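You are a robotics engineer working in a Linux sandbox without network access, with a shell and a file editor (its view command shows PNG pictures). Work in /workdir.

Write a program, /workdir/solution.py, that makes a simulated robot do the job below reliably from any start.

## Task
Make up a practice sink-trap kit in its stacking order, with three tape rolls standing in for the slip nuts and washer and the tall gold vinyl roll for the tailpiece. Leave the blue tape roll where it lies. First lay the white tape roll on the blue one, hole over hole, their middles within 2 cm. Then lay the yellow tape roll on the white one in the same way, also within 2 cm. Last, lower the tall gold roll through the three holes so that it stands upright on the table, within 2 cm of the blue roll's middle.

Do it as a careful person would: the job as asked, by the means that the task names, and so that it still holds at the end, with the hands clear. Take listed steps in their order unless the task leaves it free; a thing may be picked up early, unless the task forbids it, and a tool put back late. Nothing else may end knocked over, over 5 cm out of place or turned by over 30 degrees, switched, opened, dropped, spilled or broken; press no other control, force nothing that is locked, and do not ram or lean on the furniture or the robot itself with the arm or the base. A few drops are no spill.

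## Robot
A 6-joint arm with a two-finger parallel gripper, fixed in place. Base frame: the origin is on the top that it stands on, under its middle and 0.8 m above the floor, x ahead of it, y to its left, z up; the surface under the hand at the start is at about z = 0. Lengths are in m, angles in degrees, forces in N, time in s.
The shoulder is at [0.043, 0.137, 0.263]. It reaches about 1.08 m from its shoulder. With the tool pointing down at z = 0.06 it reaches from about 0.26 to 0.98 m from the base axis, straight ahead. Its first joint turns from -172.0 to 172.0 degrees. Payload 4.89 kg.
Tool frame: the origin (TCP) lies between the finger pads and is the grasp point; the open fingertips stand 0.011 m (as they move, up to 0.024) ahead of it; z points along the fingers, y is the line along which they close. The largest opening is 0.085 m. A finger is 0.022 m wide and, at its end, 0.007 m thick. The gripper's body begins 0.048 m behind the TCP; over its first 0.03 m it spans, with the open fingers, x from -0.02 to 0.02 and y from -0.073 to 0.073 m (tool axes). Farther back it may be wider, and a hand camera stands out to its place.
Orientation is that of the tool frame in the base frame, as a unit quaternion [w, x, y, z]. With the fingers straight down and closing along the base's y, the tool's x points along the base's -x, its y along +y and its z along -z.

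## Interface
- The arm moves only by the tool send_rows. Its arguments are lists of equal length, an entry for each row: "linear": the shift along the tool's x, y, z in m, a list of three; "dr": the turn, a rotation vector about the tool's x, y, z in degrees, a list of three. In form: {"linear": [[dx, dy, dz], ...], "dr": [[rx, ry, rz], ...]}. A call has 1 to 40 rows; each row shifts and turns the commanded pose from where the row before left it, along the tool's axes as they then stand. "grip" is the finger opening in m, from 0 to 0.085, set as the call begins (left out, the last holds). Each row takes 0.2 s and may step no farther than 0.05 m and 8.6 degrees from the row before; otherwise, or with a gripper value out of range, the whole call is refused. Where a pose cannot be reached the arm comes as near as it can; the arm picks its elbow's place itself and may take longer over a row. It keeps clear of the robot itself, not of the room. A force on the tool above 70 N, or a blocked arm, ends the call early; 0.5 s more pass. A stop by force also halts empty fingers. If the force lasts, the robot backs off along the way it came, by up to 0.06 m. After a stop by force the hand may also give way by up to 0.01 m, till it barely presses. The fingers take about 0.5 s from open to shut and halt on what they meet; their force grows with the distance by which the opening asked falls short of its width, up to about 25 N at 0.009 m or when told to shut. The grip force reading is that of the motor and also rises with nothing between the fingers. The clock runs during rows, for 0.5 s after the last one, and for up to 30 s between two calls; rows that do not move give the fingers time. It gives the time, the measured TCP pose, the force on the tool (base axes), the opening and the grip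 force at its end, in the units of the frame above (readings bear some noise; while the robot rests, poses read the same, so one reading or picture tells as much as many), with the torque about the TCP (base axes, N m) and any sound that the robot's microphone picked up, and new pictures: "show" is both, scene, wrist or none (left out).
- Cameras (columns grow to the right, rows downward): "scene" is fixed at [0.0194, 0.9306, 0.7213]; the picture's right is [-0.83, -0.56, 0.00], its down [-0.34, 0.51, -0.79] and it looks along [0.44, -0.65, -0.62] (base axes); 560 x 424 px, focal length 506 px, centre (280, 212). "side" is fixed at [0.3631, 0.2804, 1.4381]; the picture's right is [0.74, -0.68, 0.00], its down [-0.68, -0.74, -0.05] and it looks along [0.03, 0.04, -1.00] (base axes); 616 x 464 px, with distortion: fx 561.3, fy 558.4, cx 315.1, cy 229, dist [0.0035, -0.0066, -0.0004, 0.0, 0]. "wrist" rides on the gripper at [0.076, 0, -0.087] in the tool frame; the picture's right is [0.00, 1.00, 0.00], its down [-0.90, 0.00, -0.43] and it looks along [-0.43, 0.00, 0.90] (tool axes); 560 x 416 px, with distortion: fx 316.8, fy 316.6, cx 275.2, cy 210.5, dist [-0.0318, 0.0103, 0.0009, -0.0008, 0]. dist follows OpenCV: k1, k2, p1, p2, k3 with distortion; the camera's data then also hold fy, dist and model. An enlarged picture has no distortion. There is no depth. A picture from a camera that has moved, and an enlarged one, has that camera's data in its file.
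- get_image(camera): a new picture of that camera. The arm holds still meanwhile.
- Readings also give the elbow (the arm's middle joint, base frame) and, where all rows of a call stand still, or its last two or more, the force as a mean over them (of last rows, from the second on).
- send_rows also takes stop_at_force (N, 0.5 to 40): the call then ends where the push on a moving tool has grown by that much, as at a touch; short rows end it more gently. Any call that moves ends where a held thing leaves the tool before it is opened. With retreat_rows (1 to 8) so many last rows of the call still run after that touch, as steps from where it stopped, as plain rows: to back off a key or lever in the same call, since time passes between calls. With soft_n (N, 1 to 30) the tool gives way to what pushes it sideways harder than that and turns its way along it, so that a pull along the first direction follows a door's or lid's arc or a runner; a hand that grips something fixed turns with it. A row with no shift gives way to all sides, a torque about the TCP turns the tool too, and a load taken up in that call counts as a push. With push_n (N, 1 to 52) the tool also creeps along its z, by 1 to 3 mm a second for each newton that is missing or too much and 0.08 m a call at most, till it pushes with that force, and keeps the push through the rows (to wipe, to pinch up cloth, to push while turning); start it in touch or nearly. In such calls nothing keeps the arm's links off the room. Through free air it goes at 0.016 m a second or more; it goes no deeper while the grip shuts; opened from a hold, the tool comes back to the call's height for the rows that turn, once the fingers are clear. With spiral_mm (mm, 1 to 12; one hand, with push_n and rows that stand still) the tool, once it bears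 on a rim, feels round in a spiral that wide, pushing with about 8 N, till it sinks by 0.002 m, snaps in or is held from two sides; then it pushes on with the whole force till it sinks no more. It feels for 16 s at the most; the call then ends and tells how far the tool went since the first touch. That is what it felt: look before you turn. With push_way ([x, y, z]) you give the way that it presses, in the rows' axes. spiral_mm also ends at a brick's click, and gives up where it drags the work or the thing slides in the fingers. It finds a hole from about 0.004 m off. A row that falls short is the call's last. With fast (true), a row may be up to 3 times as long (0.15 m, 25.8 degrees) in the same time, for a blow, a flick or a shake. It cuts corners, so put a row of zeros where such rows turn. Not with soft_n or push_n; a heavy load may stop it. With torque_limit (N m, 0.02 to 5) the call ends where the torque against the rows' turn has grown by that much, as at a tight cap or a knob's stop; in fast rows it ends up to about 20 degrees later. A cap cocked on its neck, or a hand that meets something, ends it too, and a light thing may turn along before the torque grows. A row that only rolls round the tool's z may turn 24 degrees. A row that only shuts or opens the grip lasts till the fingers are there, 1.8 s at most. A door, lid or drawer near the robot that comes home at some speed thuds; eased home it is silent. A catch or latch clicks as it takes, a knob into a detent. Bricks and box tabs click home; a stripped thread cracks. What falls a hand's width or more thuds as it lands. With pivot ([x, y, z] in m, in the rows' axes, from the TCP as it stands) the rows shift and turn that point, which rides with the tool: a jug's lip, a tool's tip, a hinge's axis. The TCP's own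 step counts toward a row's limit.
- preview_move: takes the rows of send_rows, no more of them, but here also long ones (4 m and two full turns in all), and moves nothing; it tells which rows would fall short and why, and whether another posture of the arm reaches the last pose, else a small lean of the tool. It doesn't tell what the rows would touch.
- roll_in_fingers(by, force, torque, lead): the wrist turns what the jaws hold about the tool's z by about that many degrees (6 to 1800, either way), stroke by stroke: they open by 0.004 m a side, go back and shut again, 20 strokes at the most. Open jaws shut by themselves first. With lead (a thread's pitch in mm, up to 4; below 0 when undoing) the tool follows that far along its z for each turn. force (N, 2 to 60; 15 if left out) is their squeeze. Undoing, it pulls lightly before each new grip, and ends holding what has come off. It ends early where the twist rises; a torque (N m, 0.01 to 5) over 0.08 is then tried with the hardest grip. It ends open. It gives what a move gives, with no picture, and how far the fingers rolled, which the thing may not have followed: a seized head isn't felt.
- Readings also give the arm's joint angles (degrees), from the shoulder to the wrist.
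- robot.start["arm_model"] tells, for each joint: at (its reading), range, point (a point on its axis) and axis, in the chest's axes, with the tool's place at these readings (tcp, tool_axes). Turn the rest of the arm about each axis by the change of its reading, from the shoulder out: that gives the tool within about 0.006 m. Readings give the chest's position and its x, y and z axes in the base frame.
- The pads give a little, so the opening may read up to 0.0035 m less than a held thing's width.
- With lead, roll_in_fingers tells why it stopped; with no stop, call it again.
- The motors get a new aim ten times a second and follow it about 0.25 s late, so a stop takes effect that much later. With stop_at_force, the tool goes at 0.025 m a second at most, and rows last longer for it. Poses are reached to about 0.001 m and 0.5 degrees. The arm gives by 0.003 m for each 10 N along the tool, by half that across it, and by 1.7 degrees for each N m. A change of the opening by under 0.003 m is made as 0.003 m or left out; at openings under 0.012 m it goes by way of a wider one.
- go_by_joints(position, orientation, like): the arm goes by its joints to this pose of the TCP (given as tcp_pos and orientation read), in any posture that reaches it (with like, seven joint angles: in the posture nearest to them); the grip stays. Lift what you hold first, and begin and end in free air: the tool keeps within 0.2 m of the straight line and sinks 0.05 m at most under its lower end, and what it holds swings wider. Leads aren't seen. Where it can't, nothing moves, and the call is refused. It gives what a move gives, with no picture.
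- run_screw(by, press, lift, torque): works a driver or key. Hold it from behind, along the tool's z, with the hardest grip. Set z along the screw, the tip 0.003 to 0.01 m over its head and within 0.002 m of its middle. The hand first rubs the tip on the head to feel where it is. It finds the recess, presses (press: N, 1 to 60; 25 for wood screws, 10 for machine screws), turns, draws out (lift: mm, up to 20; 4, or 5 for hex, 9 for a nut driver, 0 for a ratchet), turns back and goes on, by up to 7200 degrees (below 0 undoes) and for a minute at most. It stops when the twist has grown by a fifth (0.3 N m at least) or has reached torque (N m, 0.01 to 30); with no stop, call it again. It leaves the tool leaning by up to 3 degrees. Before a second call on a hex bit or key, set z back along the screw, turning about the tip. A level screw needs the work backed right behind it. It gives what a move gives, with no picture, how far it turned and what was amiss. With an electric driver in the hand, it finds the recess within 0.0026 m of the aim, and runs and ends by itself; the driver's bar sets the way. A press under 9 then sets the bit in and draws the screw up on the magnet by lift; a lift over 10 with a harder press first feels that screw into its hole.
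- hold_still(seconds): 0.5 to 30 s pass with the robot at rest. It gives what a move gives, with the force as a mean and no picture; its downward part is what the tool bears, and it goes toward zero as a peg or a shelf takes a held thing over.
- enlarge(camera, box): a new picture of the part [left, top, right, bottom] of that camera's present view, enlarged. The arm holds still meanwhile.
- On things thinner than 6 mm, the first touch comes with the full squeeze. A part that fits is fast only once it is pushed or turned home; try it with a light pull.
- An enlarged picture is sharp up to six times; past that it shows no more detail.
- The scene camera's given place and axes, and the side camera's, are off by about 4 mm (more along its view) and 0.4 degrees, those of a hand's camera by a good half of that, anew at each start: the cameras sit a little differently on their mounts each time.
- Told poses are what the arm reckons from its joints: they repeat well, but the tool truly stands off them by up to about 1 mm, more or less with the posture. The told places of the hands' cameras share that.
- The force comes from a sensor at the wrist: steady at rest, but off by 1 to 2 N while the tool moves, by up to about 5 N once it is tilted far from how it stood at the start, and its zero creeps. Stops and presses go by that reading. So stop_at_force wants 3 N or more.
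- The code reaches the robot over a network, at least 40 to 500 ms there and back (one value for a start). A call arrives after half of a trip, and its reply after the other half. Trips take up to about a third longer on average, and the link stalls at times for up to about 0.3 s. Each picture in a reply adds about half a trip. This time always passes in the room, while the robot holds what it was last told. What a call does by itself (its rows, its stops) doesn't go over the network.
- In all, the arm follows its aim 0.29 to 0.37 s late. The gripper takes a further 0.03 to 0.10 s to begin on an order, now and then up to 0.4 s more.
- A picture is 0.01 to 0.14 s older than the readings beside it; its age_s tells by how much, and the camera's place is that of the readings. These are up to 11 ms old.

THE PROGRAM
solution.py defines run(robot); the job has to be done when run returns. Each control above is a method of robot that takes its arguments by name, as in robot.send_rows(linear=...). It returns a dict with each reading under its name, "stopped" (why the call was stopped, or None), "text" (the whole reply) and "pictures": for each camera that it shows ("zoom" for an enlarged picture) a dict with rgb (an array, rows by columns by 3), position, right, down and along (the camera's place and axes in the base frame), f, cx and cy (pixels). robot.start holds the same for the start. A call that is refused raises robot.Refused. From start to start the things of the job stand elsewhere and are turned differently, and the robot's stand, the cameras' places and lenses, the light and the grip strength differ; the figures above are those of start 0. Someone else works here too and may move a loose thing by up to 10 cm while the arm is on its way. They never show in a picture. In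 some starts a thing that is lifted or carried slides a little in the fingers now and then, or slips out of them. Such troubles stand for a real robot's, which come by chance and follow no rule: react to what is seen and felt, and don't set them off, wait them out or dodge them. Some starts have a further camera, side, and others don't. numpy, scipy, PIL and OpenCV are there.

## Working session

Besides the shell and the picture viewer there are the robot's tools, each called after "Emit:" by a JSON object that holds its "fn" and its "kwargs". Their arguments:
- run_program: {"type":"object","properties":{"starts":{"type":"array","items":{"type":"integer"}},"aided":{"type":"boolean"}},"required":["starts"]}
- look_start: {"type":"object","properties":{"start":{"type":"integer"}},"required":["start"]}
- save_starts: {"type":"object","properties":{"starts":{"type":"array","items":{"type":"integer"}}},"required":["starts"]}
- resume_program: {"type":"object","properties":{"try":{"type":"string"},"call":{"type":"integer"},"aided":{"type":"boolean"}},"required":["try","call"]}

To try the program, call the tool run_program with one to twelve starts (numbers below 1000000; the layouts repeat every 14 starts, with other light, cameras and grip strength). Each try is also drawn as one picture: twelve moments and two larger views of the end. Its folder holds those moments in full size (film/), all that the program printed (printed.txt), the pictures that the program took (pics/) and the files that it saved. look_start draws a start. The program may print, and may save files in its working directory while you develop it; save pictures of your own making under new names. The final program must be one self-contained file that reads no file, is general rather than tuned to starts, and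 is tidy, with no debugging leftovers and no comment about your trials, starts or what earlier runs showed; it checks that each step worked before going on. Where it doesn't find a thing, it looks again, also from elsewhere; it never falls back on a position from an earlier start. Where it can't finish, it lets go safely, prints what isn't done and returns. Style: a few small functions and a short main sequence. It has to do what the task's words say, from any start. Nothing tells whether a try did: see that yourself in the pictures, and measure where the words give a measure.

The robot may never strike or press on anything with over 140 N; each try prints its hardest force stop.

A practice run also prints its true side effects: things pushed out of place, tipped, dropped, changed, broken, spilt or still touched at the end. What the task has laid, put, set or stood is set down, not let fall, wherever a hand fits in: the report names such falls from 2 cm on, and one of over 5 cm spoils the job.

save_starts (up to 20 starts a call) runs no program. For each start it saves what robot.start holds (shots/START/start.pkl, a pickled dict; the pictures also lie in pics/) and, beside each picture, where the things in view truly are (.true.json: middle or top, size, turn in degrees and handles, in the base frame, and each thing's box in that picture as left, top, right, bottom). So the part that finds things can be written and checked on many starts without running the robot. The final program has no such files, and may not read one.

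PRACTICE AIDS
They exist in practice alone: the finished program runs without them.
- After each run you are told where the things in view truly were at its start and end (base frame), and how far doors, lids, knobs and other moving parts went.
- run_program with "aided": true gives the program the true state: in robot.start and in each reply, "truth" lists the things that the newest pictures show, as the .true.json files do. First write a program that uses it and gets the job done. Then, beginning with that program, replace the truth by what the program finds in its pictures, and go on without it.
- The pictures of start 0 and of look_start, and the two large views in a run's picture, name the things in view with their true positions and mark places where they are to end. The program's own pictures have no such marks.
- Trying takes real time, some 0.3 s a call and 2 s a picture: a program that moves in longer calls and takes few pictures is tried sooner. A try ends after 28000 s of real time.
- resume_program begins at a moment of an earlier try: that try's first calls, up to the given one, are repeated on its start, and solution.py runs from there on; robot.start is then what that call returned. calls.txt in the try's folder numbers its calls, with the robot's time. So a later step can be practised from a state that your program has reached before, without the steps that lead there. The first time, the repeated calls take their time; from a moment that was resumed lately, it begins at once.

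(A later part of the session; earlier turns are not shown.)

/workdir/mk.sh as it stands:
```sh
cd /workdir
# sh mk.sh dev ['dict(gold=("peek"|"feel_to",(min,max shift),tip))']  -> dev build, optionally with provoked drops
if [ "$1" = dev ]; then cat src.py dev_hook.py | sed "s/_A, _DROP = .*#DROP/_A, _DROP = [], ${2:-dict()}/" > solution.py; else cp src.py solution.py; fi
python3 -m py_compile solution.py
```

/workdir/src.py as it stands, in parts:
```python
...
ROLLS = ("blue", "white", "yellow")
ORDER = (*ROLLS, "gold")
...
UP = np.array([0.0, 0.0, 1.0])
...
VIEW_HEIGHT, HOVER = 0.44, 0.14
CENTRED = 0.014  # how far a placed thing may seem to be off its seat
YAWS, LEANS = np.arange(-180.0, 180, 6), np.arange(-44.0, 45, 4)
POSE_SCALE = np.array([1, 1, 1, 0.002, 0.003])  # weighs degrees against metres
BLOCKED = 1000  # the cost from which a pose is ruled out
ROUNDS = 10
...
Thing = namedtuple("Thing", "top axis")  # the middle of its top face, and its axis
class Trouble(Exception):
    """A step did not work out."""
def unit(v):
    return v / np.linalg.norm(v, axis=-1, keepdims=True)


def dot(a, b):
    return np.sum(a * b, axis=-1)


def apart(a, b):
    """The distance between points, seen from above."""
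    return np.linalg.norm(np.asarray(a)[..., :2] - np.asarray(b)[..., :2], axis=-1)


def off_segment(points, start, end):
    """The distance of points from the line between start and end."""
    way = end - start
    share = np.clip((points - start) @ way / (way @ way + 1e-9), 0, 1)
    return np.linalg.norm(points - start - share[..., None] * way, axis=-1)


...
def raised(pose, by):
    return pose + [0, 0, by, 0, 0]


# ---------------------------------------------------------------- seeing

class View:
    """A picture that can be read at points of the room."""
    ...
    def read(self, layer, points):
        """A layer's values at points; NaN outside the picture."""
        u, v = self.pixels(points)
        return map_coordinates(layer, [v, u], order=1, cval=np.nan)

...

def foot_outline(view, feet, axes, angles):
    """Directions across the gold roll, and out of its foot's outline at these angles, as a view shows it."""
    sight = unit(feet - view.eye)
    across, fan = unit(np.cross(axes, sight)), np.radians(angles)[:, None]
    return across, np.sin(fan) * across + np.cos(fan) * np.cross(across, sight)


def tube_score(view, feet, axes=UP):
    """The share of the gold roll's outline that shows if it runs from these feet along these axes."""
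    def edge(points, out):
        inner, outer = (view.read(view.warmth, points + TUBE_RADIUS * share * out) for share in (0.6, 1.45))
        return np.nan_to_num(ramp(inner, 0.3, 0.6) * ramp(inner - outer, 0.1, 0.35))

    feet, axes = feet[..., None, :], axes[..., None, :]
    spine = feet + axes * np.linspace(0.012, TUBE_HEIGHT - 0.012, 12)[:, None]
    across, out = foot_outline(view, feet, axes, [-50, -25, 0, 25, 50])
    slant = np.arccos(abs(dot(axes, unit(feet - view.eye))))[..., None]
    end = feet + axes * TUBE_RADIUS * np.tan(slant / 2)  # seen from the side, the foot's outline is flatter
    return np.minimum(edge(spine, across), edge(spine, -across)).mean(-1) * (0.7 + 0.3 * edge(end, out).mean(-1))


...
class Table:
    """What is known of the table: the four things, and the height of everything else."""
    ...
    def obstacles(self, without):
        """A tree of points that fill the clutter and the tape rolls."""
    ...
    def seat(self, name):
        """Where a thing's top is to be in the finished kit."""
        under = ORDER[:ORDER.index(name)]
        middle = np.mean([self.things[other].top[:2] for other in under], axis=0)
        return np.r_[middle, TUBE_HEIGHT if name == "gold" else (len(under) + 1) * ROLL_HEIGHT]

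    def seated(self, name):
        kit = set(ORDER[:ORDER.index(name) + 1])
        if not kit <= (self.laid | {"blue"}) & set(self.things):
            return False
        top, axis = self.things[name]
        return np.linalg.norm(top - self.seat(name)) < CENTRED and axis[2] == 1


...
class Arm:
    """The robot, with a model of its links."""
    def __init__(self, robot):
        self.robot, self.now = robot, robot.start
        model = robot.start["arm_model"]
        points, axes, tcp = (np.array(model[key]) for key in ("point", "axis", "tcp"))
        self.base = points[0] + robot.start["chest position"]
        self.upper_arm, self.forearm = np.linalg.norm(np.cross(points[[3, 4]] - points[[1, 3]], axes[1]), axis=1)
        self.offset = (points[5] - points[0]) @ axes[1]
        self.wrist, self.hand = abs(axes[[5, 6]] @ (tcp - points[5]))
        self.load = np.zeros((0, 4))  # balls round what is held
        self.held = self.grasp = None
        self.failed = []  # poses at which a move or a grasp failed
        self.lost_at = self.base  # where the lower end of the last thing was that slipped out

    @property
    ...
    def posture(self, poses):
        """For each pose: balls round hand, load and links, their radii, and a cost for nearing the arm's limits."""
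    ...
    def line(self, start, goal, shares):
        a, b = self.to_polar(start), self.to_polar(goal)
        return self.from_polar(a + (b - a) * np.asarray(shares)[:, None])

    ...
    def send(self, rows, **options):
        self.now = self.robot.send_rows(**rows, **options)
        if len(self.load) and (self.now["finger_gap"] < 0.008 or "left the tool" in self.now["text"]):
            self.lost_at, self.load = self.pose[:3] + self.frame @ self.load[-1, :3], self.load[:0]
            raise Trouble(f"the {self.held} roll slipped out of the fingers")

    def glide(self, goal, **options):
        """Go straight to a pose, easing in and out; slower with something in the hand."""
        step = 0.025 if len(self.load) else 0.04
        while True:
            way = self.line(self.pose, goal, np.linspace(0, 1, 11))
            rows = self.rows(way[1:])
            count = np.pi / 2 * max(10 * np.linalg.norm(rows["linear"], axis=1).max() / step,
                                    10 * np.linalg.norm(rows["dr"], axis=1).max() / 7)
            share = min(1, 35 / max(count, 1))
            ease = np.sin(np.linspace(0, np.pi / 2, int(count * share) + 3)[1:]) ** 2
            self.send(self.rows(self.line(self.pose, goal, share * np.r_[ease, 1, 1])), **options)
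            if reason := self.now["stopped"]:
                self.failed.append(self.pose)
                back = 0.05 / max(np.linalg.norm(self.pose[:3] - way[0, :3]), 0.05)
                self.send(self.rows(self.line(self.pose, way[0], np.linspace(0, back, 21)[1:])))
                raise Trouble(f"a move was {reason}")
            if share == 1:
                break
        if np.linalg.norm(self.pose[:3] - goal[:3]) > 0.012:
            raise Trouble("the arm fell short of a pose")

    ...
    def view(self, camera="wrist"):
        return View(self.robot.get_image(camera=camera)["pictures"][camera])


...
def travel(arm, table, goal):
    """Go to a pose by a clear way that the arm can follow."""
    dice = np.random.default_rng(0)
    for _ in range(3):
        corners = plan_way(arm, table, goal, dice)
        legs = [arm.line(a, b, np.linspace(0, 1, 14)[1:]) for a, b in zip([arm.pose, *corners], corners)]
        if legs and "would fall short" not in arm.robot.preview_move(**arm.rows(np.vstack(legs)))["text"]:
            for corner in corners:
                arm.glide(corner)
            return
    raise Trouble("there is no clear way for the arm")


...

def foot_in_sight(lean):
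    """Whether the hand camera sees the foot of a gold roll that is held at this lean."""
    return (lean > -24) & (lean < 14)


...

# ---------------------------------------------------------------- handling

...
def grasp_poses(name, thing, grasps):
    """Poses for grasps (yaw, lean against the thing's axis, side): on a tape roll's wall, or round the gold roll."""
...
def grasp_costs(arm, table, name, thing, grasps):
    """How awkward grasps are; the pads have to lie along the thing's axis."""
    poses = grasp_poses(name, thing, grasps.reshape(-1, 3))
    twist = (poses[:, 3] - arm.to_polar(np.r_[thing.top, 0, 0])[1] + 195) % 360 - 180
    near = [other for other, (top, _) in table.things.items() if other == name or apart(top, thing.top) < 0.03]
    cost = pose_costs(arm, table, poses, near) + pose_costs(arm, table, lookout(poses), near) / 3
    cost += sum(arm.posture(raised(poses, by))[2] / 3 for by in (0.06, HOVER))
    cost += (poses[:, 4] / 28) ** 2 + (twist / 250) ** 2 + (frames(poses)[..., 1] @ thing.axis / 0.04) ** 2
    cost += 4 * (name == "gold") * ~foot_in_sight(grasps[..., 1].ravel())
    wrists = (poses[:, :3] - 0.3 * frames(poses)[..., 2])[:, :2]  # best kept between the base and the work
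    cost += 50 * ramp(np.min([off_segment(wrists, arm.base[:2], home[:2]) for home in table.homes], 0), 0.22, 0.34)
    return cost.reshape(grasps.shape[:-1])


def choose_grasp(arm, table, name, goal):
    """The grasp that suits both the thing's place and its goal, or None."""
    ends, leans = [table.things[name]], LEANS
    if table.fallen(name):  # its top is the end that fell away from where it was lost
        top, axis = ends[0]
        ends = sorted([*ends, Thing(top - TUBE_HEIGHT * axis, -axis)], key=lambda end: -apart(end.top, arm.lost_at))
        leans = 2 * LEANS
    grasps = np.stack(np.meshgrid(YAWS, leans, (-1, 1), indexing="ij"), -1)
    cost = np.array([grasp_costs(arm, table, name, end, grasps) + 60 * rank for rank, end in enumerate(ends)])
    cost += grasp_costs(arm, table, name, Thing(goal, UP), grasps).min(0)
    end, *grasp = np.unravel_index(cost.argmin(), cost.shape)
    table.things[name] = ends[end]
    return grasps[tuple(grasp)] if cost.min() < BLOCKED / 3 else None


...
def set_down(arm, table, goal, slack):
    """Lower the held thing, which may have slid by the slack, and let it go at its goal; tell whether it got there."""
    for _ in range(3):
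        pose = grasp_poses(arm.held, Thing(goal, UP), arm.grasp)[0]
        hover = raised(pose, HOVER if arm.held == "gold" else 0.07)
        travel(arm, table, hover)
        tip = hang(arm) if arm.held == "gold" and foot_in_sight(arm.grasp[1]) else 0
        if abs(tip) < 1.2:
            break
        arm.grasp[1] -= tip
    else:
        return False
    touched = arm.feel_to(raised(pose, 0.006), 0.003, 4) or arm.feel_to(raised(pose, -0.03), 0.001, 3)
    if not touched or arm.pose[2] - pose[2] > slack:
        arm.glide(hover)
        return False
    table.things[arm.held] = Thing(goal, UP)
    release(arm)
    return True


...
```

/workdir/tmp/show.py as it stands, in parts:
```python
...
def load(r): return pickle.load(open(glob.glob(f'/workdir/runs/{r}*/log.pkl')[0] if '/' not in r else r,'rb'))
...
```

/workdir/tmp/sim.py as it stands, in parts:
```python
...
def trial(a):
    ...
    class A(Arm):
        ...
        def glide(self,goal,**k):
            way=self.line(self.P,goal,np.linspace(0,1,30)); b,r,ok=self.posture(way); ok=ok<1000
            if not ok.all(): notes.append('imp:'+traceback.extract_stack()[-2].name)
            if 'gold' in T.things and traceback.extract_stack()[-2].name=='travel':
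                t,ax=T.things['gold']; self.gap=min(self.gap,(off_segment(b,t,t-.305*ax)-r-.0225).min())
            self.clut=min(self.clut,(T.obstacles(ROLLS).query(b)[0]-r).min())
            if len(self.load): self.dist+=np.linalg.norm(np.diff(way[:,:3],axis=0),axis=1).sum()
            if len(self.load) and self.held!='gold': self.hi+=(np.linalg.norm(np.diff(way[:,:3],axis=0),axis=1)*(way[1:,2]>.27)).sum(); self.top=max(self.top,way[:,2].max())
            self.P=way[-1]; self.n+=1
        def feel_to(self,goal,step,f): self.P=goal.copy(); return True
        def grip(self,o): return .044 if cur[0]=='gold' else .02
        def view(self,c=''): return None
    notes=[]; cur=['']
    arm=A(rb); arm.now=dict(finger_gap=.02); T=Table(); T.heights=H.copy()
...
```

```bash
cd /workdir && f(){ python3 tmp/show.py $1 $2 $3 | sed 's/stopped in row.*tool got/TOUCH/' | cut -c1-200; echo; }; f 008_start8 90 104; f 008_start2 86 102; f 008_start10 143 170; f 014_start52 72 137; cat runs/008_start8/printed.txt
```

```text
91 155s assemble/pick/glide 0.461 -0.133 0.335 y -36 l  0 g0.0851 F [0.4, -0.4, 0.2]  
92 158s assemble/pick/feel_to 0.461 -0.133 0.286 y -36 l  0 g0.0851 F [0.1, 0.0, 0.5]  
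93 160s assemble/pick/grip 0.461 -0.133 0.286 y -36 l  0 g0.0448 F [-0.2, -0.2, 0.7]  
94 163s assemble/pick/glide 0.461 -0.132 0.385 y -36 l  0 g0.0448 F [-0.1, -0.3, -1.4]   ('v', 0.464, -0.134, 0.252, 0)
96 167s assemble/peek/travel/glide 0.334 -0.050 0.411 y  -6 l -0 g0.0448 F [0.1, -0.6, -1.4]   ('v', 0.336, -0.05, 0.277, 0)
99 170s assemble/set_down/travel/glide 0.344 0.033 0.399 y  -6 l -7 g0.0448 F [0.1, -0.8, -1.8]   ('v', 0.33, 0.035, 0.266, 7)
100 174s assemble/set_down/feel_to 0.345 0.033 0.359 y  -6 l -7 g0.0448 F [0.7, -0.5, 0.2] TOUCH  ('v', 0.33, 0.035, 0.226, 8)
101 176s assemble/set_down/glide 0.345 0.033 0.399 y  -6 l -7 g0.0448 F [0.1, -0.4, -2.0]  
103 179s assemble/peek/travel/glide 0.333 -0.050 0.410 y  -6 l -7 g0.0448 F [0.3, 0.0, -1.4]   ('v', 0.319, -0.049, 0.278, 7)

86 154s assemble/pick/travel/glide 0.574 0.122 0.385 y   0 l  0 g0.0851 F [-0.8, -0.4, 0.9]  
88 156s assemble/pick/glide 0.575 0.122 0.335 y   0 l -0 g0.0851 F [-1.3, -0.1, 1.0]  
89 160s assemble/pick/feel_to 0.575 0.122 0.286 y   0 l -0 g0.0851 F [-0.4, -0.2, 0.5]  
90 162s assemble/pick/grip 0.575 0.122 0.286 y  -0 l -0 g0.0433 F [-0.5, -0.9, 3.4]  
91 165s assemble/pick/glide 0.574 0.122 0.384 y  -0 l  0 g0.0433 F [-0.5, -0.1, -0.9]   ('v', 0.572, 0.122, 0.25, 0)
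93 168s assemble/peek/travel/glide 0.520 0.182 0.411 y  18 l -0 g0.0433 F [-0.6, -0.5, -0.9]   ('v', 0.518, 0.182, 0.277, 0)
96 171s assemble/set_down/travel/glide 0.493 0.266 0.399 y  18 l -8 g0.0433 F [0.5, -0.2, -0.9]   ('v', 0.474, 0.26, 0.267, 8)
97 175s assemble/set_down/feel_to 0.494 0.266 0.359 y  18 l -8 g0.0422 F [-0.2, 0.2, 1.2] TOUCH  ('v', 0.474, 0.259, 0.227, 7)
98 177s assemble/set_down/glide 0.493 0.265 0.399 y  18 l -7 g0.0414 F [-0.1, -0.7, -0.9]   ('v', 0.477, 0.259, 0.264, 5)
100 180s assemble/peek/travel/glide 0.521 0.182 0.410 y  18 l -8 g0.0414 F [-0.9, 0.5, -1.1]   ('v', 0.504, 0.177, 0.275, 6)

143 282s assemble/pick/travel/glide 0.533 0.312 0.384 y  18 l -0 g0.0852 F [-0.1, -0.6, 0.4]  
145 284s assemble/pick/glide 0.529 0.314 0.335 y  18 l -0 g0.0852 F [0.2, -0.6, 0.5]  
146 288s assemble/pick/feel_to 0.529 0.315 0.285 y  18 l  0 g0.0852 F [-0.4, -0.5, 0.1]  
147 290s assemble/pick/grip 0.529 0.315 0.285 y  18 l  0 g0.0415 F [-0.1, -0.6, 0.4]  
148 293s assemble/pick/glide 0.529 0.314 0.385 y  18 l  0 g0.0415 F [0.2, -0.1, -1.7]   ('v', 0.527, 0.314, 0.252, 1)
150 298s assemble/peek/travel/glide 0.424 0.181 0.410 y  24 l -0 g0.0415 F [-0.1, -0.3, -1.2]   ('v', 0.421, 0.18, 0.278, 0)
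153 302s assemble/set_down/travel/glide 0.388 0.259 0.398 y  24 l -7 g0.0415 F [0.3, -0.8, -0.5]   ('v', 0.37, 0.252, 0.267, 7)
154 306s assemble/set_down/feel_to 0.389 0.259 0.358 y  24 l -7 g0.0415 F [0.1, -0.4, 0.8] TOUCH  ('v', 0.371, 0.251, 0.227, 7)
155 308s assemble/set_down/glide 0.388 0.259 0.399 y  24 l -7 g0.0415 F [-0.2, -0.3, -1.5]  
157 311s assemble/peek/travel/glide 0.423 0.179 0.410 y  24 l -7 g0.0415 F [-0.2, -0.3, -0.8]   ('v', 0.406, 0.172, 0.279, 7)
160 315s assemble/set_down/travel/glide 0.388 0.259 0.399 y  24 l -6 g0.0415 F [0.0, -0.9, -0.7]   ('v', 0.374, 0.253, 0.268, 6)
161 319s assemble/set_down/feel_to 0.389 0.259 0.358 y  24 l -6 g0.0415 F [0.0, 0.1, 0.7] TOUCH  ('v', 0.374, 0.253, 0.226, 6)
162 322s assemble/set_down/glide 0.388 0.259 0.399 y  24 l -6 g0.0415 F [0.0, -0.3, -1.8]  
164 325s assemble/peek/travel/glide 0.423 0.179 0.411 y  24 l -5 g0.0415 F [-0.1, -0.5, -1.3]   ('v', 0.41, 0.174, 0.279, 5)
167 329s assemble/set_down/travel/glide 0.388 0.259 0.399 y  24 l -9 g0.0415 F [0.1, -0.3, -0.9]   ('v', 0.367, 0.25, 0.268, 9)
168 333s assemble/set_down/feel_to 0.388 0.259 0.358 y  24 l -9 g0.0415 F [0.2, -0.4, 1.1] TOUCH  ('v', 0.366, 0.249, 0.228, 9)
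169 335s assemble/set_down/glide 0.388 0.258 0.398 y  24 l -9 g0.0415 F [-0.2, -0.3, -1.2]  

72 106s assemble/pick/inspect/travel/glide 0.648 0.687 0.180 y  17 l 25 g0.0851 F [0.4, -0.2, 0.0]  
73 109s assemble/pick/inspect/travel/glide 0.670 0.723 0.167 y  -0 l 44 g0.0851 F [0.6, 0.1, 0.1]  
76 112s assemble/pick/glide 0.745 0.726 0.077 y   0 l 44 g0.0444 F [0.3, -0.2, 0.1]  
77 115s assemble/pick/feel_to 0.745 0.726 0.027 y   0 l 44 g0.0444 F [1.6, 0.1, 0.5]  
78 117s assemble/pick/grip 0.746 0.726 0.028 y   0 l 44 g0.0199 F [1.2, 0.7, 2.5]   ('m', 0.751, 0.683, 0.013, 0)
79 120s assemble/pick/glide 0.745 0.727 0.167 y  -0 l 44 g0.0206 F [0.5, -0.5, -1.2]   ('m', 0.76, 0.684, 0.139, 19)
81 124s assemble/peek/travel/glide 0.618 0.630 0.166 y   9 l 44 g0.0206 F [1.3, 0.3, -0.8]   ('m', 0.639, 0.59, 0.138, 19)
82 131s assemble/peek/travel/glide 0.347 0.363 0.166 y -37 l 44 g0.0206 F [0.9, 0.3, -0.8]   ('m', 0.333, 0.319, 0.138, 19)
83 134s assemble/peek/travel/glide 0.302 0.264 0.186 y -26 l 44 g0.0206 F [1.1, -0.1, -0.4]   ('m', 0.296, 0.218, 0.158, 19)
87 137s assemble/set_down/travel/glide 0.380 0.305 0.147 y  -6 l 44 g0.0206 F [0.6, -0.1, -0.8]   ('m', 0.39, 0.26, 0.119, 19)
88 142s assemble/set_down/feel_to 0.380 0.305 0.097 y  -6 l 44 g0.0196 F [0.8, 0.0, -1.1] TOUCH  ('m', 0.388, 0.258, 0.075, 11)
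89 143s assemble/set_down/release/grip 0.380 0.305 0.097 y  -6 l 44 g0.0458 F [0.8, 0.1, 0.1]   ('m', 0.39, 0.267, 0.063, 0)
90 146s assemble/set_down/release/rise/glide 0.380 0.304 0.236 y  -6 l 44 g0.0458 F [0.6, 0.3, -0.4]  
91 148s assemble/set_down/release/grip 0.380 0.304 0.236 y  -6 l 44 g0.0847 F [0.8, 0.4, -0.4]  
93 150s assemble/inspect/travel/glide 0.303 0.314 0.218 y  -6 l 44 g0.0847 F [0.9, 0.0, 0.2]  
96 153s assemble/pick/inspect/travel/glide 0.382 0.291 0.288 y   7 l 29 g0.0847 F [0.4, 0.5, -0.9]  
97 156s assemble/pick/inspect/travel/glide 0.445 0.303 0.381 y  13 l  4 g0.0847 F [0.0, 0.5, -0.1]  
98 158s assemble/pick/inspect/travel/glide 0.527 0.313 0.413 y  18 l  0 g0.0847 F [-0.2, 0.7, -0.8]  
100 160s assemble/pick/glide 0.527 0.313 0.323 y  18 l  0 g0.0707 F [0.3, 0.2, 0.2]  
101 164s assemble/pick/feel_to 0.527 0.313 0.273 y  18 l  0 g0.0707 F [0.5, 0.3, 0.3]  
102 166s assemble/pick/grip 0.527 0.313 0.273 y  18 l -0 g0.0455 F [0.2, 0.7, 0.3]  
103 168s assemble/pick/glide 0.527 0.312 0.393 y  18 l  0 g0.0000 F [0.6, 0.4, -0.1] stopped in row 8: the held thing left the tool; the commanded pose is now the measured one  ('v', 0.527, 0.317, 0.1
104 170s free_hand/grip 0.527 0.312 0.393 y  18 l  0 g0.0851 F [0.4, 0.6, -0.7]   ('v', 0.526, 0.319, 0.153, 0)
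107 173s survey/search/locate/look_down/travel/glide 0.494 0.251 0.440 y  33 l  2 g0.0851 F [0.7, 0.3, -0.3]  
109 175s survey/search/locate/look_down/glide 0.458 0.304 0.440 y  34 l  2 g0.0851 F [0.2, 0.0, 0.2]  
112 178s survey/locate/look_down/travel/glide 0.446 0.270 0.441 y  39 l-13 g0.0851 F [0.2, -0.3, 0.2]  
114 180s survey/locate/look_down/glide 0.406 0.320 0.439 y  39 l-12 g0.0851 F [0.5, 0.3, 0.4]  
118 184s assemble/pick/inspect/travel/glide 0.526 0.317 0.414 y  18 l  0 g0.0851 F [-0.1, 0.1, 0.7]  
120 186s assemble/pick/glide 0.526 0.317 0.323 y  18 l  0 g0.0711 F [0.3, 0.0, 1.0]  
121 189s assemble/pick/feel_to 0.526 0.317 0.273 y  18 l  0 g0.0711 F [0.5, 0.5, 1.1]  
122 191s assemble/pick/grip 0.526 0.317 0.273 y  18 l  0 g0.0444 F [0.2, 0.1, 0.6]  
123 194s assemble/pick/glide 0.527 0.316 0.413 y  18 l  0 g0.0416 F [0.6, 0.5, -0.9]   ('v', 0.527, 0.318, 0.267, 0)
125 198s assemble/peek/travel/glide 0.385 0.260 0.413 y  24 l -0 g0.0416 F [-0.2, 0.2, -0.7]   ('v', 0.385, 0.261, 0.265, 0)
128 200s assemble/set_down/travel/glide 0.385 0.260 0.412 y  24 l  0 g0.0416 F [0.2, 0.7, -0.8]  
130 208s assemble/set_down/feel_to 0.385 0.260 0.301 y  24 l  0 g0.0416 F [0.8, 1.0, 1.0] TOUCH  ('v', 0.386, 0.262, 0.153, 0)
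131 210s assemble/set_down/release/grip 0.385 0.260 0.301 y  24 l  0 g0.0679 F [1.1, 0.9, 0.9]  
132 212s assemble/set_down/release/rise/glide 0.385 0.260 0.441 y  24 l -0 g0.0679 F [0.6, 1.0, -0.6]  
133 214s assemble/set_down/release/grip 0.385 0.260 0.441 y  24 l -0 g0.0851 F [0.5, 1.1, -0.5]  
135 216s assemble/inspect/travel/glide 0.386 0.260 0.413 y  24 l -0 g0.0851 F [0.1, 0.7, 0.2]  
137 218s rise/glide 0.385 0.260 0.463 y  24 l -0 g0.0851 F [0.9, 0.5, -0.5]  

Trouble: the gold roll's foot is not to be seen
Trouble: the white roll is not to be found
Trouble: the white roll is not to be found
Trouble: the white roll is not to be found
Trouble: the white roll is not to be found
Trouble: the white roll is not to be found
Trouble: the white roll is not to be found
Trouble: the white roll is not to be found
Trouble: the white roll is not to be found
Trouble: the white roll is not to be found
Not done: the gold roll is not in place
```

```bash
cd /workdir && python3 - <<'E'
s=open('src.py').read()
def rep(a,b,n=1):
    global s
    assert s.count(a)==n,(a,s.count(a)); s=s.replace(a,b)
def cut(a,b,new=''):
    global s
    i=s.index(a); j=s.index(b,i); s=s[:i]+new+s[j:]
cut('def foot_in_sight','# ---------------------------------------------------------------- handling')
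rep('''    cost += 4 * (name == "gold") * ~foot_in_sight(grasps[..., 1].ravel())
''','')
rep('''    ends, leans = [table.things[name]], LEANS
''','''    ends, leans = [table.things[name]], TUBE_LEANS if name == "gold" else LEANS
''')
rep('''YAWS, LEANS = np.arange(-180.0, 180, 6), np.arange(-44.0, 45, 4)
''','''YAWS, LEANS = np.arange(-180.0, 180, 6), np.arange(-44.0, 45, 4)
TUBE_LEANS = np.arange(-16.0, 13, 4)  # at these the hand camera sees the stack past the held gold roll
''')
cut('''    for _ in range(3):
        pose = grasp_poses(arm.held''','''    touched = arm.feel_to''','''    pose = grasp_poses(arm.held, Thing(goal, UP), arm.grasp)[0]
    hover = raised(pose, HOVER if arm.held == "gold" else 0.07)
    travel(arm, table, hover)
''')
cut('def foot_outline','def tube_score')
rep('''    across, out = foot_outline(view, feet, axes, [-50, -25, 0, 25, 50])
    slant = np.arccos(abs(dot(axes, unit(feet - view.eye))))[..., None]
''','''    sight = unit(feet - view.eye)
    across, fan = unit(np.cross(axes, sight)), np.radians([-50, -25, 0, 25, 50])[:, None]
    out = np.sin(fan) * across + np.cos(fan) * np.cross(across, sight)
    slant = np.arccos(abs(dot(axes, sight)))[..., None]
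''')
cut('''        if len(self.load) and (self.now["finger_gap"]''','''    def glide''','''        if len(self.load):
            self.foot = self.pose[:3] + self.frame @ self.load[-1, :3]
            if self.now["finger_gap"] < 0.008 or "left the tool" in self.now["text"]:
                self.load = self.load[:0]
                raise Trouble(f"the {self.held} roll slipped out of the fingers")

''')
rep('''        self.lost_at = self.base  # where the lower end of the last thing was that slipped out
''','''        self.foot = self.base  # where the lower end of the held thing last was
''')
rep('''# its top is the end that fell away from where it was lost''','''# its top is the end that fell away from its foot''')
rep('arm.lost_at','arm.foot')
cut('''        kit = set(ORDER[:ORDER.index(name) + 1])''','''

# ------------------------------''','''        under = ORDER[:ORDER.index(name)]
        if not {name, *under} <= (self.laid | {"blue"}) & set(self.things):
            return False
        top, axis = self.things[name]
        offset = max(apart(top, self.things[other].top) for other in (["blue"] if name == "gold" else under))
        return offset < CENTRED and abs(top[2] - self.seat(name)[2]) < 0.01 and axis[2] == 1
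''')
rep('CENTRED = 0.014  # how far a placed thing may seem to be off its seat','CENTRED = 0.014  # how far a placed thing may seem to be off the middle of those under it')
open('src.py','w').write(s)
E
sed -i 's/arm.lost_at/arm.foot/' tmp/sim.py; python3 -m pyflakes src.py 2>&1 | head; python3 tmp/sim.py "range(0,4)" move | awk '{print}' | grep -E "FAIL|imp|aside|gap [0-3][0-9] |clut -?[0-9] "; sed -n '/^def tube_score/,/^def rim_score/p' src.py
```

```text
python3.13: No module named pyflakes
7/0 w28 y36 g0 glides 33 carry 2.17 gap 32 clut 8 9s hi 0.68 top 0.38
7/1 w28 y44 g0 glides 35 carry 2.40 gap 32 clut 4 9s hi 1.03 top 0.38
13/1 w-20 y-16 g-12 glides 29 carry 2.06 gap 44 clut 7 6s hi 0.68 top 0.38
7/2 w28 y36 g0 glides 31 carry 2.04 gap 32 clut 7 7s hi 0.54 top 0.36
0/3 w-12 y-12 g-4 glides 29 carry 1.77 gap 29 clut 6 7s hi 0.00 top 0.25
7/3 w28 y28 g0 glides 31 carry 1.90 gap 33 clut 8 7s hi 0.44 top 0.38
10/3 w24 y44 g0 glides 31 carry 1.95 gap 21 clut 45 6s hi 0.38 top 0.38
12/3 w12 y0 g12 glides 29 carry 1.98 gap 68 clut 8 6s hi 0.42 top 0.36
13/3 w-12 y-16 g-4 glides 31 carry 1.76 gap 32 clut 14 7s hi 0.25 top 0.30
def tube_score(view, feet, axes=UP):
    """The share of the gold roll's outline that shows if it runs from these feet along these axes."""
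    def edge(points, out):
        inner, outer = (view.read(view.warmth, points + TUBE_RADIUS * share * out) for share in (0.6, 1.45))
        return np.nan_to_num(ramp(inner, 0.3, 0.6) * ramp(inner - outer, 0.1, 0.35))

    feet, axes = feet[..., None, :], axes[..., None, :]
    spine = feet + axes * np.linspace(0.012, TUBE_HEIGHT - 0.012, 12)[:, None]
    sight = unit(feet - view.eye)
    across, fan = unit(np.cross(axes, sight)), np.radians([-50, -25, 0, 25, 50])[:, None]
    out = np.sin(fan) * across + np.cos(fan) * np.cross(across, sight)
    slant = np.arccos(abs(dot(axes, sight)))[..., None]
    end = feet + axes * TUBE_RADIUS * np.tan(slant / 2)  # seen from the side, the foot's outline is flatter
    return np.minimum(edge(spine, across), edge(spine, -across)).mean(-1) * (0.7 + 0.3 * edge(end, out).mean(-1))


def rim_score(view, tops):
```

```bash
cd /workdir && cat > tmp/t15.py <<'E'
# clearances along the really executed moves, from the log's final height map and truth
import pickle,glob,sys,numpy as np
sys.path[:0]=['/workdir','/workdir/tmp']
from src import *
for r in sys.argv[1:]:
    L=pickle.load(open(f'/workdir/runs/{r}/log.pkl','rb')); D=L['log']
    class Rb: start=D[0]['out']
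    arm=Arm(Rb); T=Table(); T.heights=L['heights'].astype('f8'); prev=None
    for i,e in enumerate(D):
        if e['call']!='send_rows': continue
        arm.now=e['out']; p=arm.pose
        if prev is not None:
            T.things={k:Thing(*x) for k,x in e['things'].items()}
            way=arm.line(prev,p,np.linspace(0,1,30)); b,rad,c=arm.posture(way)
            g=T.obstacles(ROLLS).query(b)[0]-rad; k=np.unravel_index(g.argmin(),g.shape); msg=''
            if g.min()<.02: msg+=' clutter %.0f ball %d at %s'%(g.min()*1e3,k[1],b[k].round(2))
            if 'gold' in T.things and 'travel' in e['stack']:
                t,ax=T.things['gold']; g=off_segment(b,t,t-.305*ax)-rad-.0225; k=np.unravel_index(g.argmin(),g.shape)
                if g.min()<.04: msg+=' tube %.0f ball %d at %s'%(g.min()*1e3,k[1],b[k].round(2))
            if msg: print(r,i,'/'.join(e['stack'][1:4]),p.round(2),msg)
        prev=p
E
python3 tmp/t15.py 014_start49 014_start55 014_start54 014_start46 011_start21; python3 tmp/show.py 014_start49 42 100 | cut -c1-110
```

```text
011_start21 62 set_down/travel/glide [ 0.47  0.25  0.12 48.06  7.9 ]  tube 37 ball 11 at [0.49 0.28 0.21]
011_start21 70 pick/travel/glide [ 0.38  0.24  0.34 54.77  8.2 ]  tube 36 ball 11 at [0.49 0.28 0.25]
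42 52s survey/look_down/glide 0.603 0.144 0.440 y  12 l  2 g0.0851 F [0.1, -0.3, -0.1]  
46 57s assemble/pick/inspect/travel/glide 0.537 0.349 0.423 y  25 l  5 g0.0851 F [0.1, -0.8, -0.6]  
47 60s assemble/pick/inspect/travel/glide 0.509 0.418 0.383 y  30 l  5 g0.0851 F [-0.3, -0.8, -0.3]  
48 63s assemble/pick/inspect/travel/glide 0.447 0.571 0.167 y  30 l  8 g0.0851 F [0.3, -0.4, 0.0]  
51 66s assemble/pick/glide 0.447 0.572 0.077 y  30 l  8 g0.0445 F [0.1, -0.2, 0.0]  
52 69s assemble/pick/feel_to 0.447 0.572 0.027 y  30 l  8 g0.0445 F [0.2, -0.3, -0.3]  
53 71s assemble/pick/grip 0.447 0.572 0.027 y  30 l  8 g0.0198 F [-0.2, -0.3, 0.1]   ('m', 0.472, 0.533, 0.013
54 74s assemble/pick/glide 0.446 0.572 0.167 y  30 l  8 g0.0198 F [0.4, -0.5, -2.0]   ('m', 0.471, 0.534, 0.15
56 80s assemble/peek/travel/glide 0.344 0.326 0.273 y  45 l  8 g0.0198 F [0.2, -0.1, -1.6]   ('m', 0.379, 0.29
57 84s assemble/peek/travel/glide 0.431 0.174 0.273 y  53 l  8 g0.0198 F [-0.5, -0.1, -1.7]   ('m', 0.469, 0.1
58 86s assemble/peek/travel/glide 0.524 0.186 0.223 y  72 l  8 g0.0198 F [-0.5, -0.6, -1.1]   ('m', 0.569, 0.1
62 90s assemble/set_down/travel/glide 0.460 0.232 0.122 y  72 l  8 g0.0198 F [0.1, -0.5, -1.3]   ('m', 0.505, 
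63 95s assemble/set_down/feel_to 0.461 0.233 0.058 y  72 l  8 g0.0198 F [-0.2, -0.5, -1.2]   ('m', 0.506, 0.22
64 98s assemble/set_down/feel_to 0.461 0.233 0.053 y  72 l  8 g0.0198 F [-0.4, -0.4, 0.4] stopped in row 8: th
65 100s assemble/set_down/release/grip 0.461 0.233 0.053 y  72 l  8 g0.0456 F [-0.5, -0.4, 0.1]  
66 102s assemble/set_down/release/rise/glide 0.461 0.233 0.193 y  72 l  8 g0.0456 F [0.1, -0.8, -1.3]  
67 104s assemble/set_down/release/grip 0.461 0.233 0.193 y  72 l  8 g0.0851 F [-0.1, -0.6, -0.7]  
69 106s assemble/inspect/travel/glide 0.462 0.233 0.192 y  72 l  8 g0.0851 F [-0.4, -0.4, -0.4]  
72 110s assemble/pick/inspect/travel/glide 0.442 0.351 0.384 y  28 l 18 g0.0851 F [0.4, -0.6, -1.6]  
73 113s assemble/pick/inspect/travel/glide 0.521 0.422 0.366 y  21 l 28 g0.0851 F [0.5, -0.4, -1.0]  
74 117s assemble/pick/inspect/travel/glide 0.678 0.642 0.168 y -30 l 44 g0.0851 F [0.9, 0.3, -0.4]  
77 120s assemble/pick/glide 0.743 0.609 0.077 y -30 l 44 g0.0445 F [0.9, 0.7, -0.4]  
78 123s assemble/pick/feel_to 0.744 0.609 0.028 y -30 l 44 g0.0445 F [1.1, 0.2, -0.3]  
79 125s assemble/pick/grip 0.744 0.609 0.029 y -30 l 44 g0.0209 F [0.7, -0.5, 3.1]   ('m', 0.727, 0.567, 0.013
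80 128s assemble/pick/glide 0.743 0.609 0.166 y -30 l 44 g0.0209 F [1.3, -0.1, -1.5]   ('m', 0.726, 0.567, 0.1
82 135s assemble/peek/travel/glide 0.785 0.357 0.371 y -15 l 44 g0.0209 F [1.6, 0.4, -2.8]   ('m', 0.779, 0.31
83 139s assemble/peek/travel/glide 0.736 0.253 0.329 y  42 l 44 g0.0209 F [1.2, -0.2, -2.9]   ('m', 0.771, 0.2
84 144s assemble/peek/travel/glide 0.510 0.134 0.186 y  72 l 44 g0.0209 F [0.4, -1.2, -2.7]   ('m', 0.554, 0.1
88 148s assemble/set_down/travel/glide 0.458 0.224 0.147 y  72 l 44 g0.0209 F [0.3, -2.0, -2.6]   ('m', 0.503,
89 153s assemble/set_down/feel_to 0.458 0.225 0.084 y  72 l 44 g0.0209 F [0.0, -0.9, -2.8]   ('m', 0.502, 0.21
90 155s assemble/set_down/feel_to 0.458 0.225 0.079 y  72 l 44 g0.0209 F [0.4, -1.3, -1.2] stopped in row 8: t
91 157s assemble/set_down/release/grip 0.458 0.225 0.079 y  72 l 44 g0.0467 F [0.1, -1.3, -1.7]  
92 160s assemble/set_down/release/rise/glide 0.458 0.225 0.219 y  72 l 44 g0.0467 F [0.3, -1.0, -2.6]  
93 162s assemble/set_down/release/grip 0.458 0.225 0.219 y  72 l 44 g0.0851 F [0.1, -1.0, -2.7]  
95 164s assemble/inspect/travel/glide 0.434 0.153 0.218 y  72 l 44 g0.0851 F [0.2, -1.0, -2.3]  
98 167s assemble/pick/inspect/travel/glide 0.475 0.177 0.247 y  66 l 29 g0.0851 F [0.3, -1.2, -1.9]  
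99 170s assemble/pick/inspect/travel/glide 0.513 0.281 0.391 y  26 l  4 g0.0851 F [0.0, -0.6, -0.6]  
100 172s assemble/pick/inspect/travel/glide 0.571 0.314 0.413 y  18 l -0 g0.0851 F [-0.7, -0.9, 0.0]  
```

```bash
cd /workdir && sh mk.sh dev && cp src.py tmp/src_v5.py
```

```text
(no output)
```

Emit:
{"fn": "run_program", "kwargs": {"starts": [56,57,58,59,61,62,64,65,67], "aided": true}}

```text
start 56: the program ran to its end; ended at 171 s after 106 calls; force stops 0; side effects: none; picture: runs/015_start56/film.png
truly, at the start (base frame, m): masking tape middle [0.395, 0.517, 0.013], turned 106.0 degrees; masking tape middle [0.564, 0.231, 0.013], turned -135.0 degrees; masking tape middle [0.685, 0.561, 0.013], turned 128.0 degrees; vinyl roll middle [0.347, 0.226, 0.153], turned 33.0 degrees; craft table top [0.693, 0.297, 0.0], turned -135.0 degrees; blank tumbler middle [0.438, -0.049, 0.103], turned -135.0 degrees; tumbler cradle middle [0.336, 0.06, 0.021], turned -135.0 degrees; cured tumbler middle [0.576, -0.194, 0.103], turned -135.0 degrees; vinyl wad middle [0.302, -0.067, 0.01], turned -135.0 degrees; scrap dish middle [0.293, -0.074, 0.015], turned -135.0 degrees; sanding block middle [0.421, -0.159, 0.015], turned -45.0 degrees; vinyl wad middle [0.283, -0.085, 0.011], turned -135.0 degrees; weeding pen middle [0.632, 0.124, 0.007], turned -24.0 degrees; mixing cup middle [0.378, -0.23, 0.031], turned -135.0 degrees; vinyl squeegee middle [0.205, 0.007, 0.006], turned -127.0 degrees
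truly, at the end (base frame, m): masking tape middle [0.563, 0.233, 0.038], turned 60.0 degrees; masking tape middle [0.564, 0.231, 0.013], turned -135.0 degrees; masking tape middle [0.564, 0.231, 0.063], turned 141.0 degrees; vinyl roll middle [0.563, 0.23, 0.153], turned 45.0 degrees
truly, parts that move: alcohol spray trigger turns from 0 (shut) to 20 (open) degrees: -0 at the start, -0 to -0 on the way, -0 at the end; weeding pen button slides from 0 (shut) to 5 (open) mm: -0 at the start, -0 to -0 on the way, -0 at the end
Done: the kit is made up.

start 57: the program ran to its end; ended at 189 s after 111 calls; force stops 0; side effects: none; picture: runs/015_start57/film.png
truly, at the start (base frame, m): masking tape middle [-0.016, 0.692, 0.013], turned -158.0 degrees; masking tape middle [0.154, 0.669, 0.013], turned -90.0 degrees; masking tape middle [0.026, 1.043, 0.013], turned 121.0 degrees; vinyl roll middle [0.265, 0.504, 0.153], turned -112.0 degrees; craft table top [0.33, 0.7, 0.0], turned -90.0 degrees; blank tumbler middle [0.395, 0.275, 0.103], turned -90.0 degrees; weeding pen middle [0.41, 0.535, 0.007], turned 21.0 degrees; weeding pen button middle [0.384, 0.597, 0.006], slid to -0.0 (shut 0.0, open 0.005); vinyl sheet middle [0.543, 0.534, 0.0], its own corners [[0.363, 0.546, 0.0], [0.497, 0.36, 0.0], [0.723, 0.523, 0.0], [0.589, 0.709, 0.0]], 100% lying open; cured tumbler middle [0.595, 0.27, 0.103], turned -90.0 degrees; snowflake tumbler middle [0.338, 0.713, 0.037], turned -112.0 degrees; long vinyl strip middle [0.303, 0.699, 0.012], its own corners [[0.344, 0.67, 0.027], [0.25, 0.735, 0.002], [0.254, 0.739, 0.001], [0.345, 0.671, 0.021]], 100% lying open; tumbler cradle middle [0.245, 0.28, 0.021], turned -90.0 degrees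; key ring blank middle [0.626, 0.358, 0.002], turned -60.0 degrees; vinyl overhang middle [0.242, 0.751, 0.036], its own corners [[0.238, 0.752, 0.0], [0.238, 0.752, 0.0], [0.247, 0.749, 0.0], [0.247, 0.749, 0.0]], 39% lying open; sanding block middle [0.46, 0.185, 0.015], turned 0.0 degrees
truly, at the end (base frame, m): masking tape middle [0.15, 0.664, 0.038], turned -136.0 degrees; masking tape middle [0.154, 0.669, 0.013], turned -90.0 degrees; masking tape middle [0.151, 0.668, 0.063], turned 17.0 degrees; vinyl roll middle [0.152, 0.667, 0.153], turned -100.0 degrees; vinyl overhang middle [0.242, 0.751, 0.036], its own corners [[0.238, 0.752, 0.0], [0.238, 0.752, 0.0], [0.247, 0.749, 0.0], [0.247, 0.749, 0.0]], 39% lying open
truly, parts that move: weeding pen button slides from 0 (shut) to 5 (open) mm: -0 at the start, -0 to -0 on the way, -0 at the end; alcohol spray trigger turns from 0 (shut) to 20 (open) degrees: -0 at the start, -0 to -0 on the way, -0 at the end; heat gun switch turns from -12 (shut) to 12 (open) degrees: -12 at the start, -12 to -12 on the way, -12 at the end
Done: the kit is made up.

start 58: the program ran to its end; ended at 261 s after 160 calls; force stops 0; side effects: none; picture: runs/015_start58/film.png
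truly, at the start (base frame, m): masking tape middle [0.418, 0.499, 0.013], turned -159.0 degrees; masking tape middle [0.49, 0.267, 0.013], turned -135.0 degrees; masking tape middle [0.758, 0.682, 0.013], turned -91.0 degrees; vinyl roll middle [0.573, 0.122, 0.153], turned -119.0 degrees; craft table top [0.728, 0.262, 0.0], turned -135.0 degrees; vinyl overhang middle [0.702, 0.36, 0.036], its own corners [[0.7, 0.364, 0.0], [0.7, 0.364, 0.0], [0.704, 0.355, 0.0], [0.704, 0.355, 0.0]], 39% lying open; tumbler cradle middle [0.371, 0.025, 0.021], turned -135.0 degrees
truly, at the end (base frame, m): masking tape middle [0.488, 0.272, 0.038], turned -175.0 degrees; masking tape middle [0.49, 0.267, 0.013], turned -135.0 degrees; masking tape middle [0.487, 0.275, 0.063], turned -111.0 degrees; vinyl roll middle [0.488, 0.271, 0.153], turned -94.0 degrees; craft table top [0.728, 0.262, 0.0], turned -135.0 degrees
truly, parts that move: alcohol spray trigger turns from 0 (shut) to 20 (open) degrees: -0 at the start, -0 to -0 on the way, -0 at the end; epoxy resin pump slides from 0 (shut) to 16 (open) mm: -0 at the start, -0 to -0 on the way, -0 at the end; weeding pen button slides from 0 (shut) to 5 (open) mm: -0 at the start, -0 to -0 on the way, -0 at the end; heat gun switch turns from -12 (shut) to 12 (open) degrees: -12 at the start, -12 to -12 on the way, -12 at the end
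Trouble: the yellow roll slipped out of the fingers
Trouble: the gold roll slipped out of the fingers
Done: the kit is made up.

start 59: the program ran to its end; ended at 225 s after 123 calls; force stops 0; side effects: none; picture: runs/015_start59/film.png
truly, at the start (base frame, m): masking tape middle [0.106, 0.622, 0.013], turned -54.0 degrees; masking tape middle [0.138, 0.403, 0.013], turned -90.0 degrees; masking tape middle [0.141, 0.819, 0.013], turned 173.0 degrees; vinyl roll middle [0.307, 0.485, 0.153], turned -140.0 degrees; craft table top [0.33, 0.65, 0.0], turned -90.0 degrees; vinyl overhang middle [0.242, 0.701, 0.036], its own corners [[0.238, 0.702, 0.0], [0.238, 0.702, 0.0], [0.247, 0.699, 0.0], [0.247, 0.699, 0.0]], 39% lying open
truly, at the end (base frame, m): masking tape middle [0.141, 0.404, 0.038], turned 148.0 degrees; masking tape middle [0.138, 0.403, 0.013], turned -90.0 degrees; masking tape middle [0.14, 0.403, 0.063], turned -102.0 degrees; vinyl roll middle [0.138, 0.401, 0.153], turned 160.0 degrees; craft table top [0.33, 0.65, 0.0], turned -90.0 degrees
truly, parts that move: alcohol spray trigger turns from 0 (shut) to 20 (open) degrees: -0 at the start, -0 to -0 on the way, -0 at the end; weeding pen button slides from 0 (shut) to 5 (open) mm: -0 at the start, -0 to -0 on the way, -0 at the end
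Done: the kit is made up.

start 61: the program ran to its end; ended at 254 s after 127 calls; force stops 0; side effects: none; picture: runs/015_start61/film.png
truly, at the start (base frame, m): masking tape middle [0.119, 0.782, 0.013], turned -28.0 degrees; masking tape middle [0.15, 0.448, 0.013], turned -90.0 degrees; masking tape middle [0.329, 0.867, 0.013], turned 78.0 degrees; vinyl roll middle [0.281, 0.503, 0.153], turned -105.0 degrees; craft table top [0.33, 0.7, 0.0], turned -90.0 degrees; vinyl overhang middle [0.242, 0.751, 0.036], its own corners [[0.238, 0.752, 0.0], [0.238, 0.752, 0.0], [0.247, 0.749, 0.0], [0.247, 0.749, 0.0]], 39% lying open; snowflake tumbler middle [0.338, 0.713, 0.037], turned -112.0 degrees; long vinyl strip middle [0.303, 0.699, 0.012], its own corners [[0.344, 0.67, 0.027], [0.25, 0.735, 0.002], [0.254, 0.739, 0.001], [0.345, 0.671, 0.021]], 100% lying open
truly, at the end (base frame, m): masking tape middle [0.156, 0.45, 0.038], turned 28.0 degrees; masking tape middle [0.15, 0.448, 0.013], turned -90.0 degrees; masking tape middle [0.161, 0.443, 0.063], turned -82.0 degrees; vinyl roll middle [0.156, 0.447, 0.153], turned -69.0 degrees; craft table top [0.33, 0.7, 0.0], turned -90.0 degrees
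truly, parts that move: alcohol spray trigger turns from 0 (shut) to 20 (open) degrees: -0 at the start, -0 to -0 on the way, -0 at the end; weeding pen button slides from 0 (shut) to 5 (open) mm: -0 at the start, -0 to -0 on the way, -0 at the end; UV lamp key slides from 0 (shut) to 2 (open) mm: -0 at the start, -0 to -0 on the way, -0 at the end; UV lamp tray slides from 0 (shut) to 85 (open) mm: 0 at the start, 0 to 0 on the way, 0 at the end
Done: the kit is made up.

start 62: the program ran to its end; ended at 215 s after 114 calls; force stops 0; side effects: none; picture: runs/015_start62/film.png
truly, at the start (base frame, m): masking tape middle [0.074, 0.652, 0.013], turned 5.0 degrees; masking tape middle [0.143, 0.431, 0.013], turned -90.0 degrees; masking tape middle [0.092, 0.911, 0.013], turned 176.0 degrees; vinyl roll middle [0.296, 0.473, 0.153], turned -9.0 degrees; cured tumbler middle [0.595, 0.27, 0.103], turned -90.0 degrees; blank tumbler middle [0.395, 0.275, 0.103], turned -90.0 degrees; alcohol spray trigger middle [0.74, 0.186, 0.18], turned to -0.0 degrees (shut 0.0, open 20.0); sanding block middle [0.46, 0.185, 0.015], turned 0.0 degrees; key ring blank middle [0.626, 0.358, 0.002], turned -60.0 degrees; mixing cup middle [0.48, 0.105, 0.031], turned -90.0 degrees; stir stick middle [0.61, 0.195, 0.003], turned -2.0 degrees; stir stick middle [0.61, 0.195, 0.001], turned 1.0 degrees; epoxy resin pump middle [0.72, 0.045, 0.169], slid to -0.0 (shut 0.0, open 0.016); mixing cup middle [0.555, 0.1, 0.031], turned -90.0 degrees; stir stick middle [0.61, 0.174, 0.003], turned -2.0 degrees; stir stick middle [0.61, 0.174, 0.001], turned 1.0 degrees
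truly, at the end (base frame, m): masking tape middle [0.143, 0.433, 0.038], turned -8.0 degrees; masking tape middle [0.143, 0.431, 0.013], turned -90.0 degrees; masking tape middle [0.141, 0.432, 0.063], turned 139.0 degrees; vinyl roll middle [0.143, 0.432, 0.153], turned 9.0 degrees; craft table top [0.33, 0.7, 0.0], turned -90.0 degrees
truly, parts that move: alcohol spray trigger turns from 0 (shut) to 20 (open) degrees: -0 at the start, -0 to -0 on the way, -0 at the end; epoxy resin pump slides from 0 (shut) to 16 (open) mm: -0 at the start, -0 to -0 on the way, -0 at the end; weeding pen button slides from 0 (shut) to 5 (open) mm: -0 at the start, -0 to -0 on the way, -0 at the end
Done: the kit is made up.

start 64: the program ran to its end; ended at 207 s after 117 calls; force stops 0; side effects: none; picture: runs/015_start64/film.png
truly, at the start (base frame, m): masking tape middle [0.579, 0.057, 0.013], turned 121.0 degrees; masking tape middle [0.346, 0.03, 0.013], turned -180.0 degrees; masking tape middle [0.976, -0.075, 0.013], turned 120.0 degrees; vinyl roll middle [0.463, -0.135, 0.153], turned -74.0 degrees
truly, at the end (base frame, m): masking tape middle [0.351, 0.033, 0.038], turned 42.0 degrees; masking tape middle [0.346, 0.03, 0.013], turned -180.0 degrees; masking tape middle [0.351, 0.035, 0.063], turned 15.0 degrees; vinyl roll middle [0.347, 0.036, 0.153], turned -44.0 degrees
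truly, parts that move: weeding pen button slides from 0 (shut) to 5 (open) mm: -0 at the start, -0 to -0 on the way, -0 at the end
Done: the kit is made up.

start 65: the program ran to its end; ended at 180 s after 117 calls; force stops 0; side effects: none; picture: runs/015_start65/film.png
truly, at the start (base frame, m): masking tape middle [0.438, 0.474, 0.013], turned -179.0 degrees; masking tape middle [0.41, 0.232, 0.013], turned -135.0 degrees; masking tape middle [0.665, 0.642, 0.013], turned -17.0 degrees; vinyl roll middle [0.607, 0.206, 0.153], turned 122.0 degrees; craft table top [0.728, 0.262, 0.0], turned -135.0 degrees; vinyl overhang middle [0.702, 0.36, 0.036], its own corners [[0.7, 0.364, 0.0], [0.7, 0.364, 0.0], [0.704, 0.355, 0.0], [0.704, 0.355, 0.0]], 39% lying open; snowflake tumbler middle [0.743, 0.266, 0.037], turned -156.0 degrees; long vinyl strip middle [0.709, 0.28, 0.012], its own corners [[0.717, 0.231, 0.027], [0.696, 0.343, 0.002], [0.702, 0.343, 0.001], [0.719, 0.231, 0.021]], 100% lying open
truly, at the end (base frame, m): masking tape middle [0.407, 0.233, 0.038], turned 165.0 degrees; masking tape middle [0.41, 0.232, 0.013], turned -135.0 degrees; masking tape middle [0.406, 0.234, 0.063], turned -27.0 degrees; vinyl roll middle [0.408, 0.233, 0.153], turned 133.0 degrees; craft table top [0.728, 0.262, 0.0], turned -135.0 degrees
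truly, parts that move: alcohol spray trigger turns from 0 (shut) to 20 (open) degrees: -0 at the start, -0 to -0 on the way, -0 at the end; weeding pen button slides from 0 (shut) to 5 (open) mm: -0 at the start, -0 to -0 on the way, -0 at the end
Done: the kit is made up.

start 67: the program ran to its end; ended at 232 s after 119 calls; force stops 0; side effects: none; picture: runs/015_start67/film.png
truly, at the start (base frame, m): masking tape middle [0.044, 0.656, 0.013], turned 52.0 degrees; masking tape middle [0.187, 0.509, 0.013], turned -90.0 degrees; masking tape middle [0.166, 0.881, 0.013], turned 125.0 degrees; vinyl roll middle [0.282, 0.4, 0.153], turned 13.0 degrees; craft table top [0.33, 0.7, 0.0], turned -90.0 degrees; vinyl overhang middle [0.242, 0.751, 0.036], its own corners [[0.238, 0.752, 0.0], [0.238, 0.752, 0.0], [0.247, 0.749, 0.0], [0.247, 0.749, 0.0]], 39% lying open; tumbler cradle middle [0.245, 0.28, 0.021], turned -90.0 degrees
truly, at the end (base frame, m): masking tape middle [0.185, 0.513, 0.038], turned 83.0 degrees; masking tape middle [0.187, 0.509, 0.013], turned -90.0 degrees; masking tape middle [0.184, 0.515, 0.063], turned 153.0 degrees; vinyl roll middle [0.181, 0.513, 0.153], turned 32.0 degrees; craft table top [0.33, 0.7, 0.0], turned -90.0 degrees
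truly, parts that move: alcohol spray trigger turns from 0 (shut) to 20 (open) degrees: -0 at the start, -0 to -0 on the way, -0 at the end; epoxy resin pump slides from 0 (shut) to 16 (open) mm: -0 at the start, -0 to -0 on the way, -0 at the end; weeding pen button slides from 0 (shut) to 5 (open) mm: -0 at the start, -0 to -0 on the way, -0 at the end
Done: the kit is made up.
```

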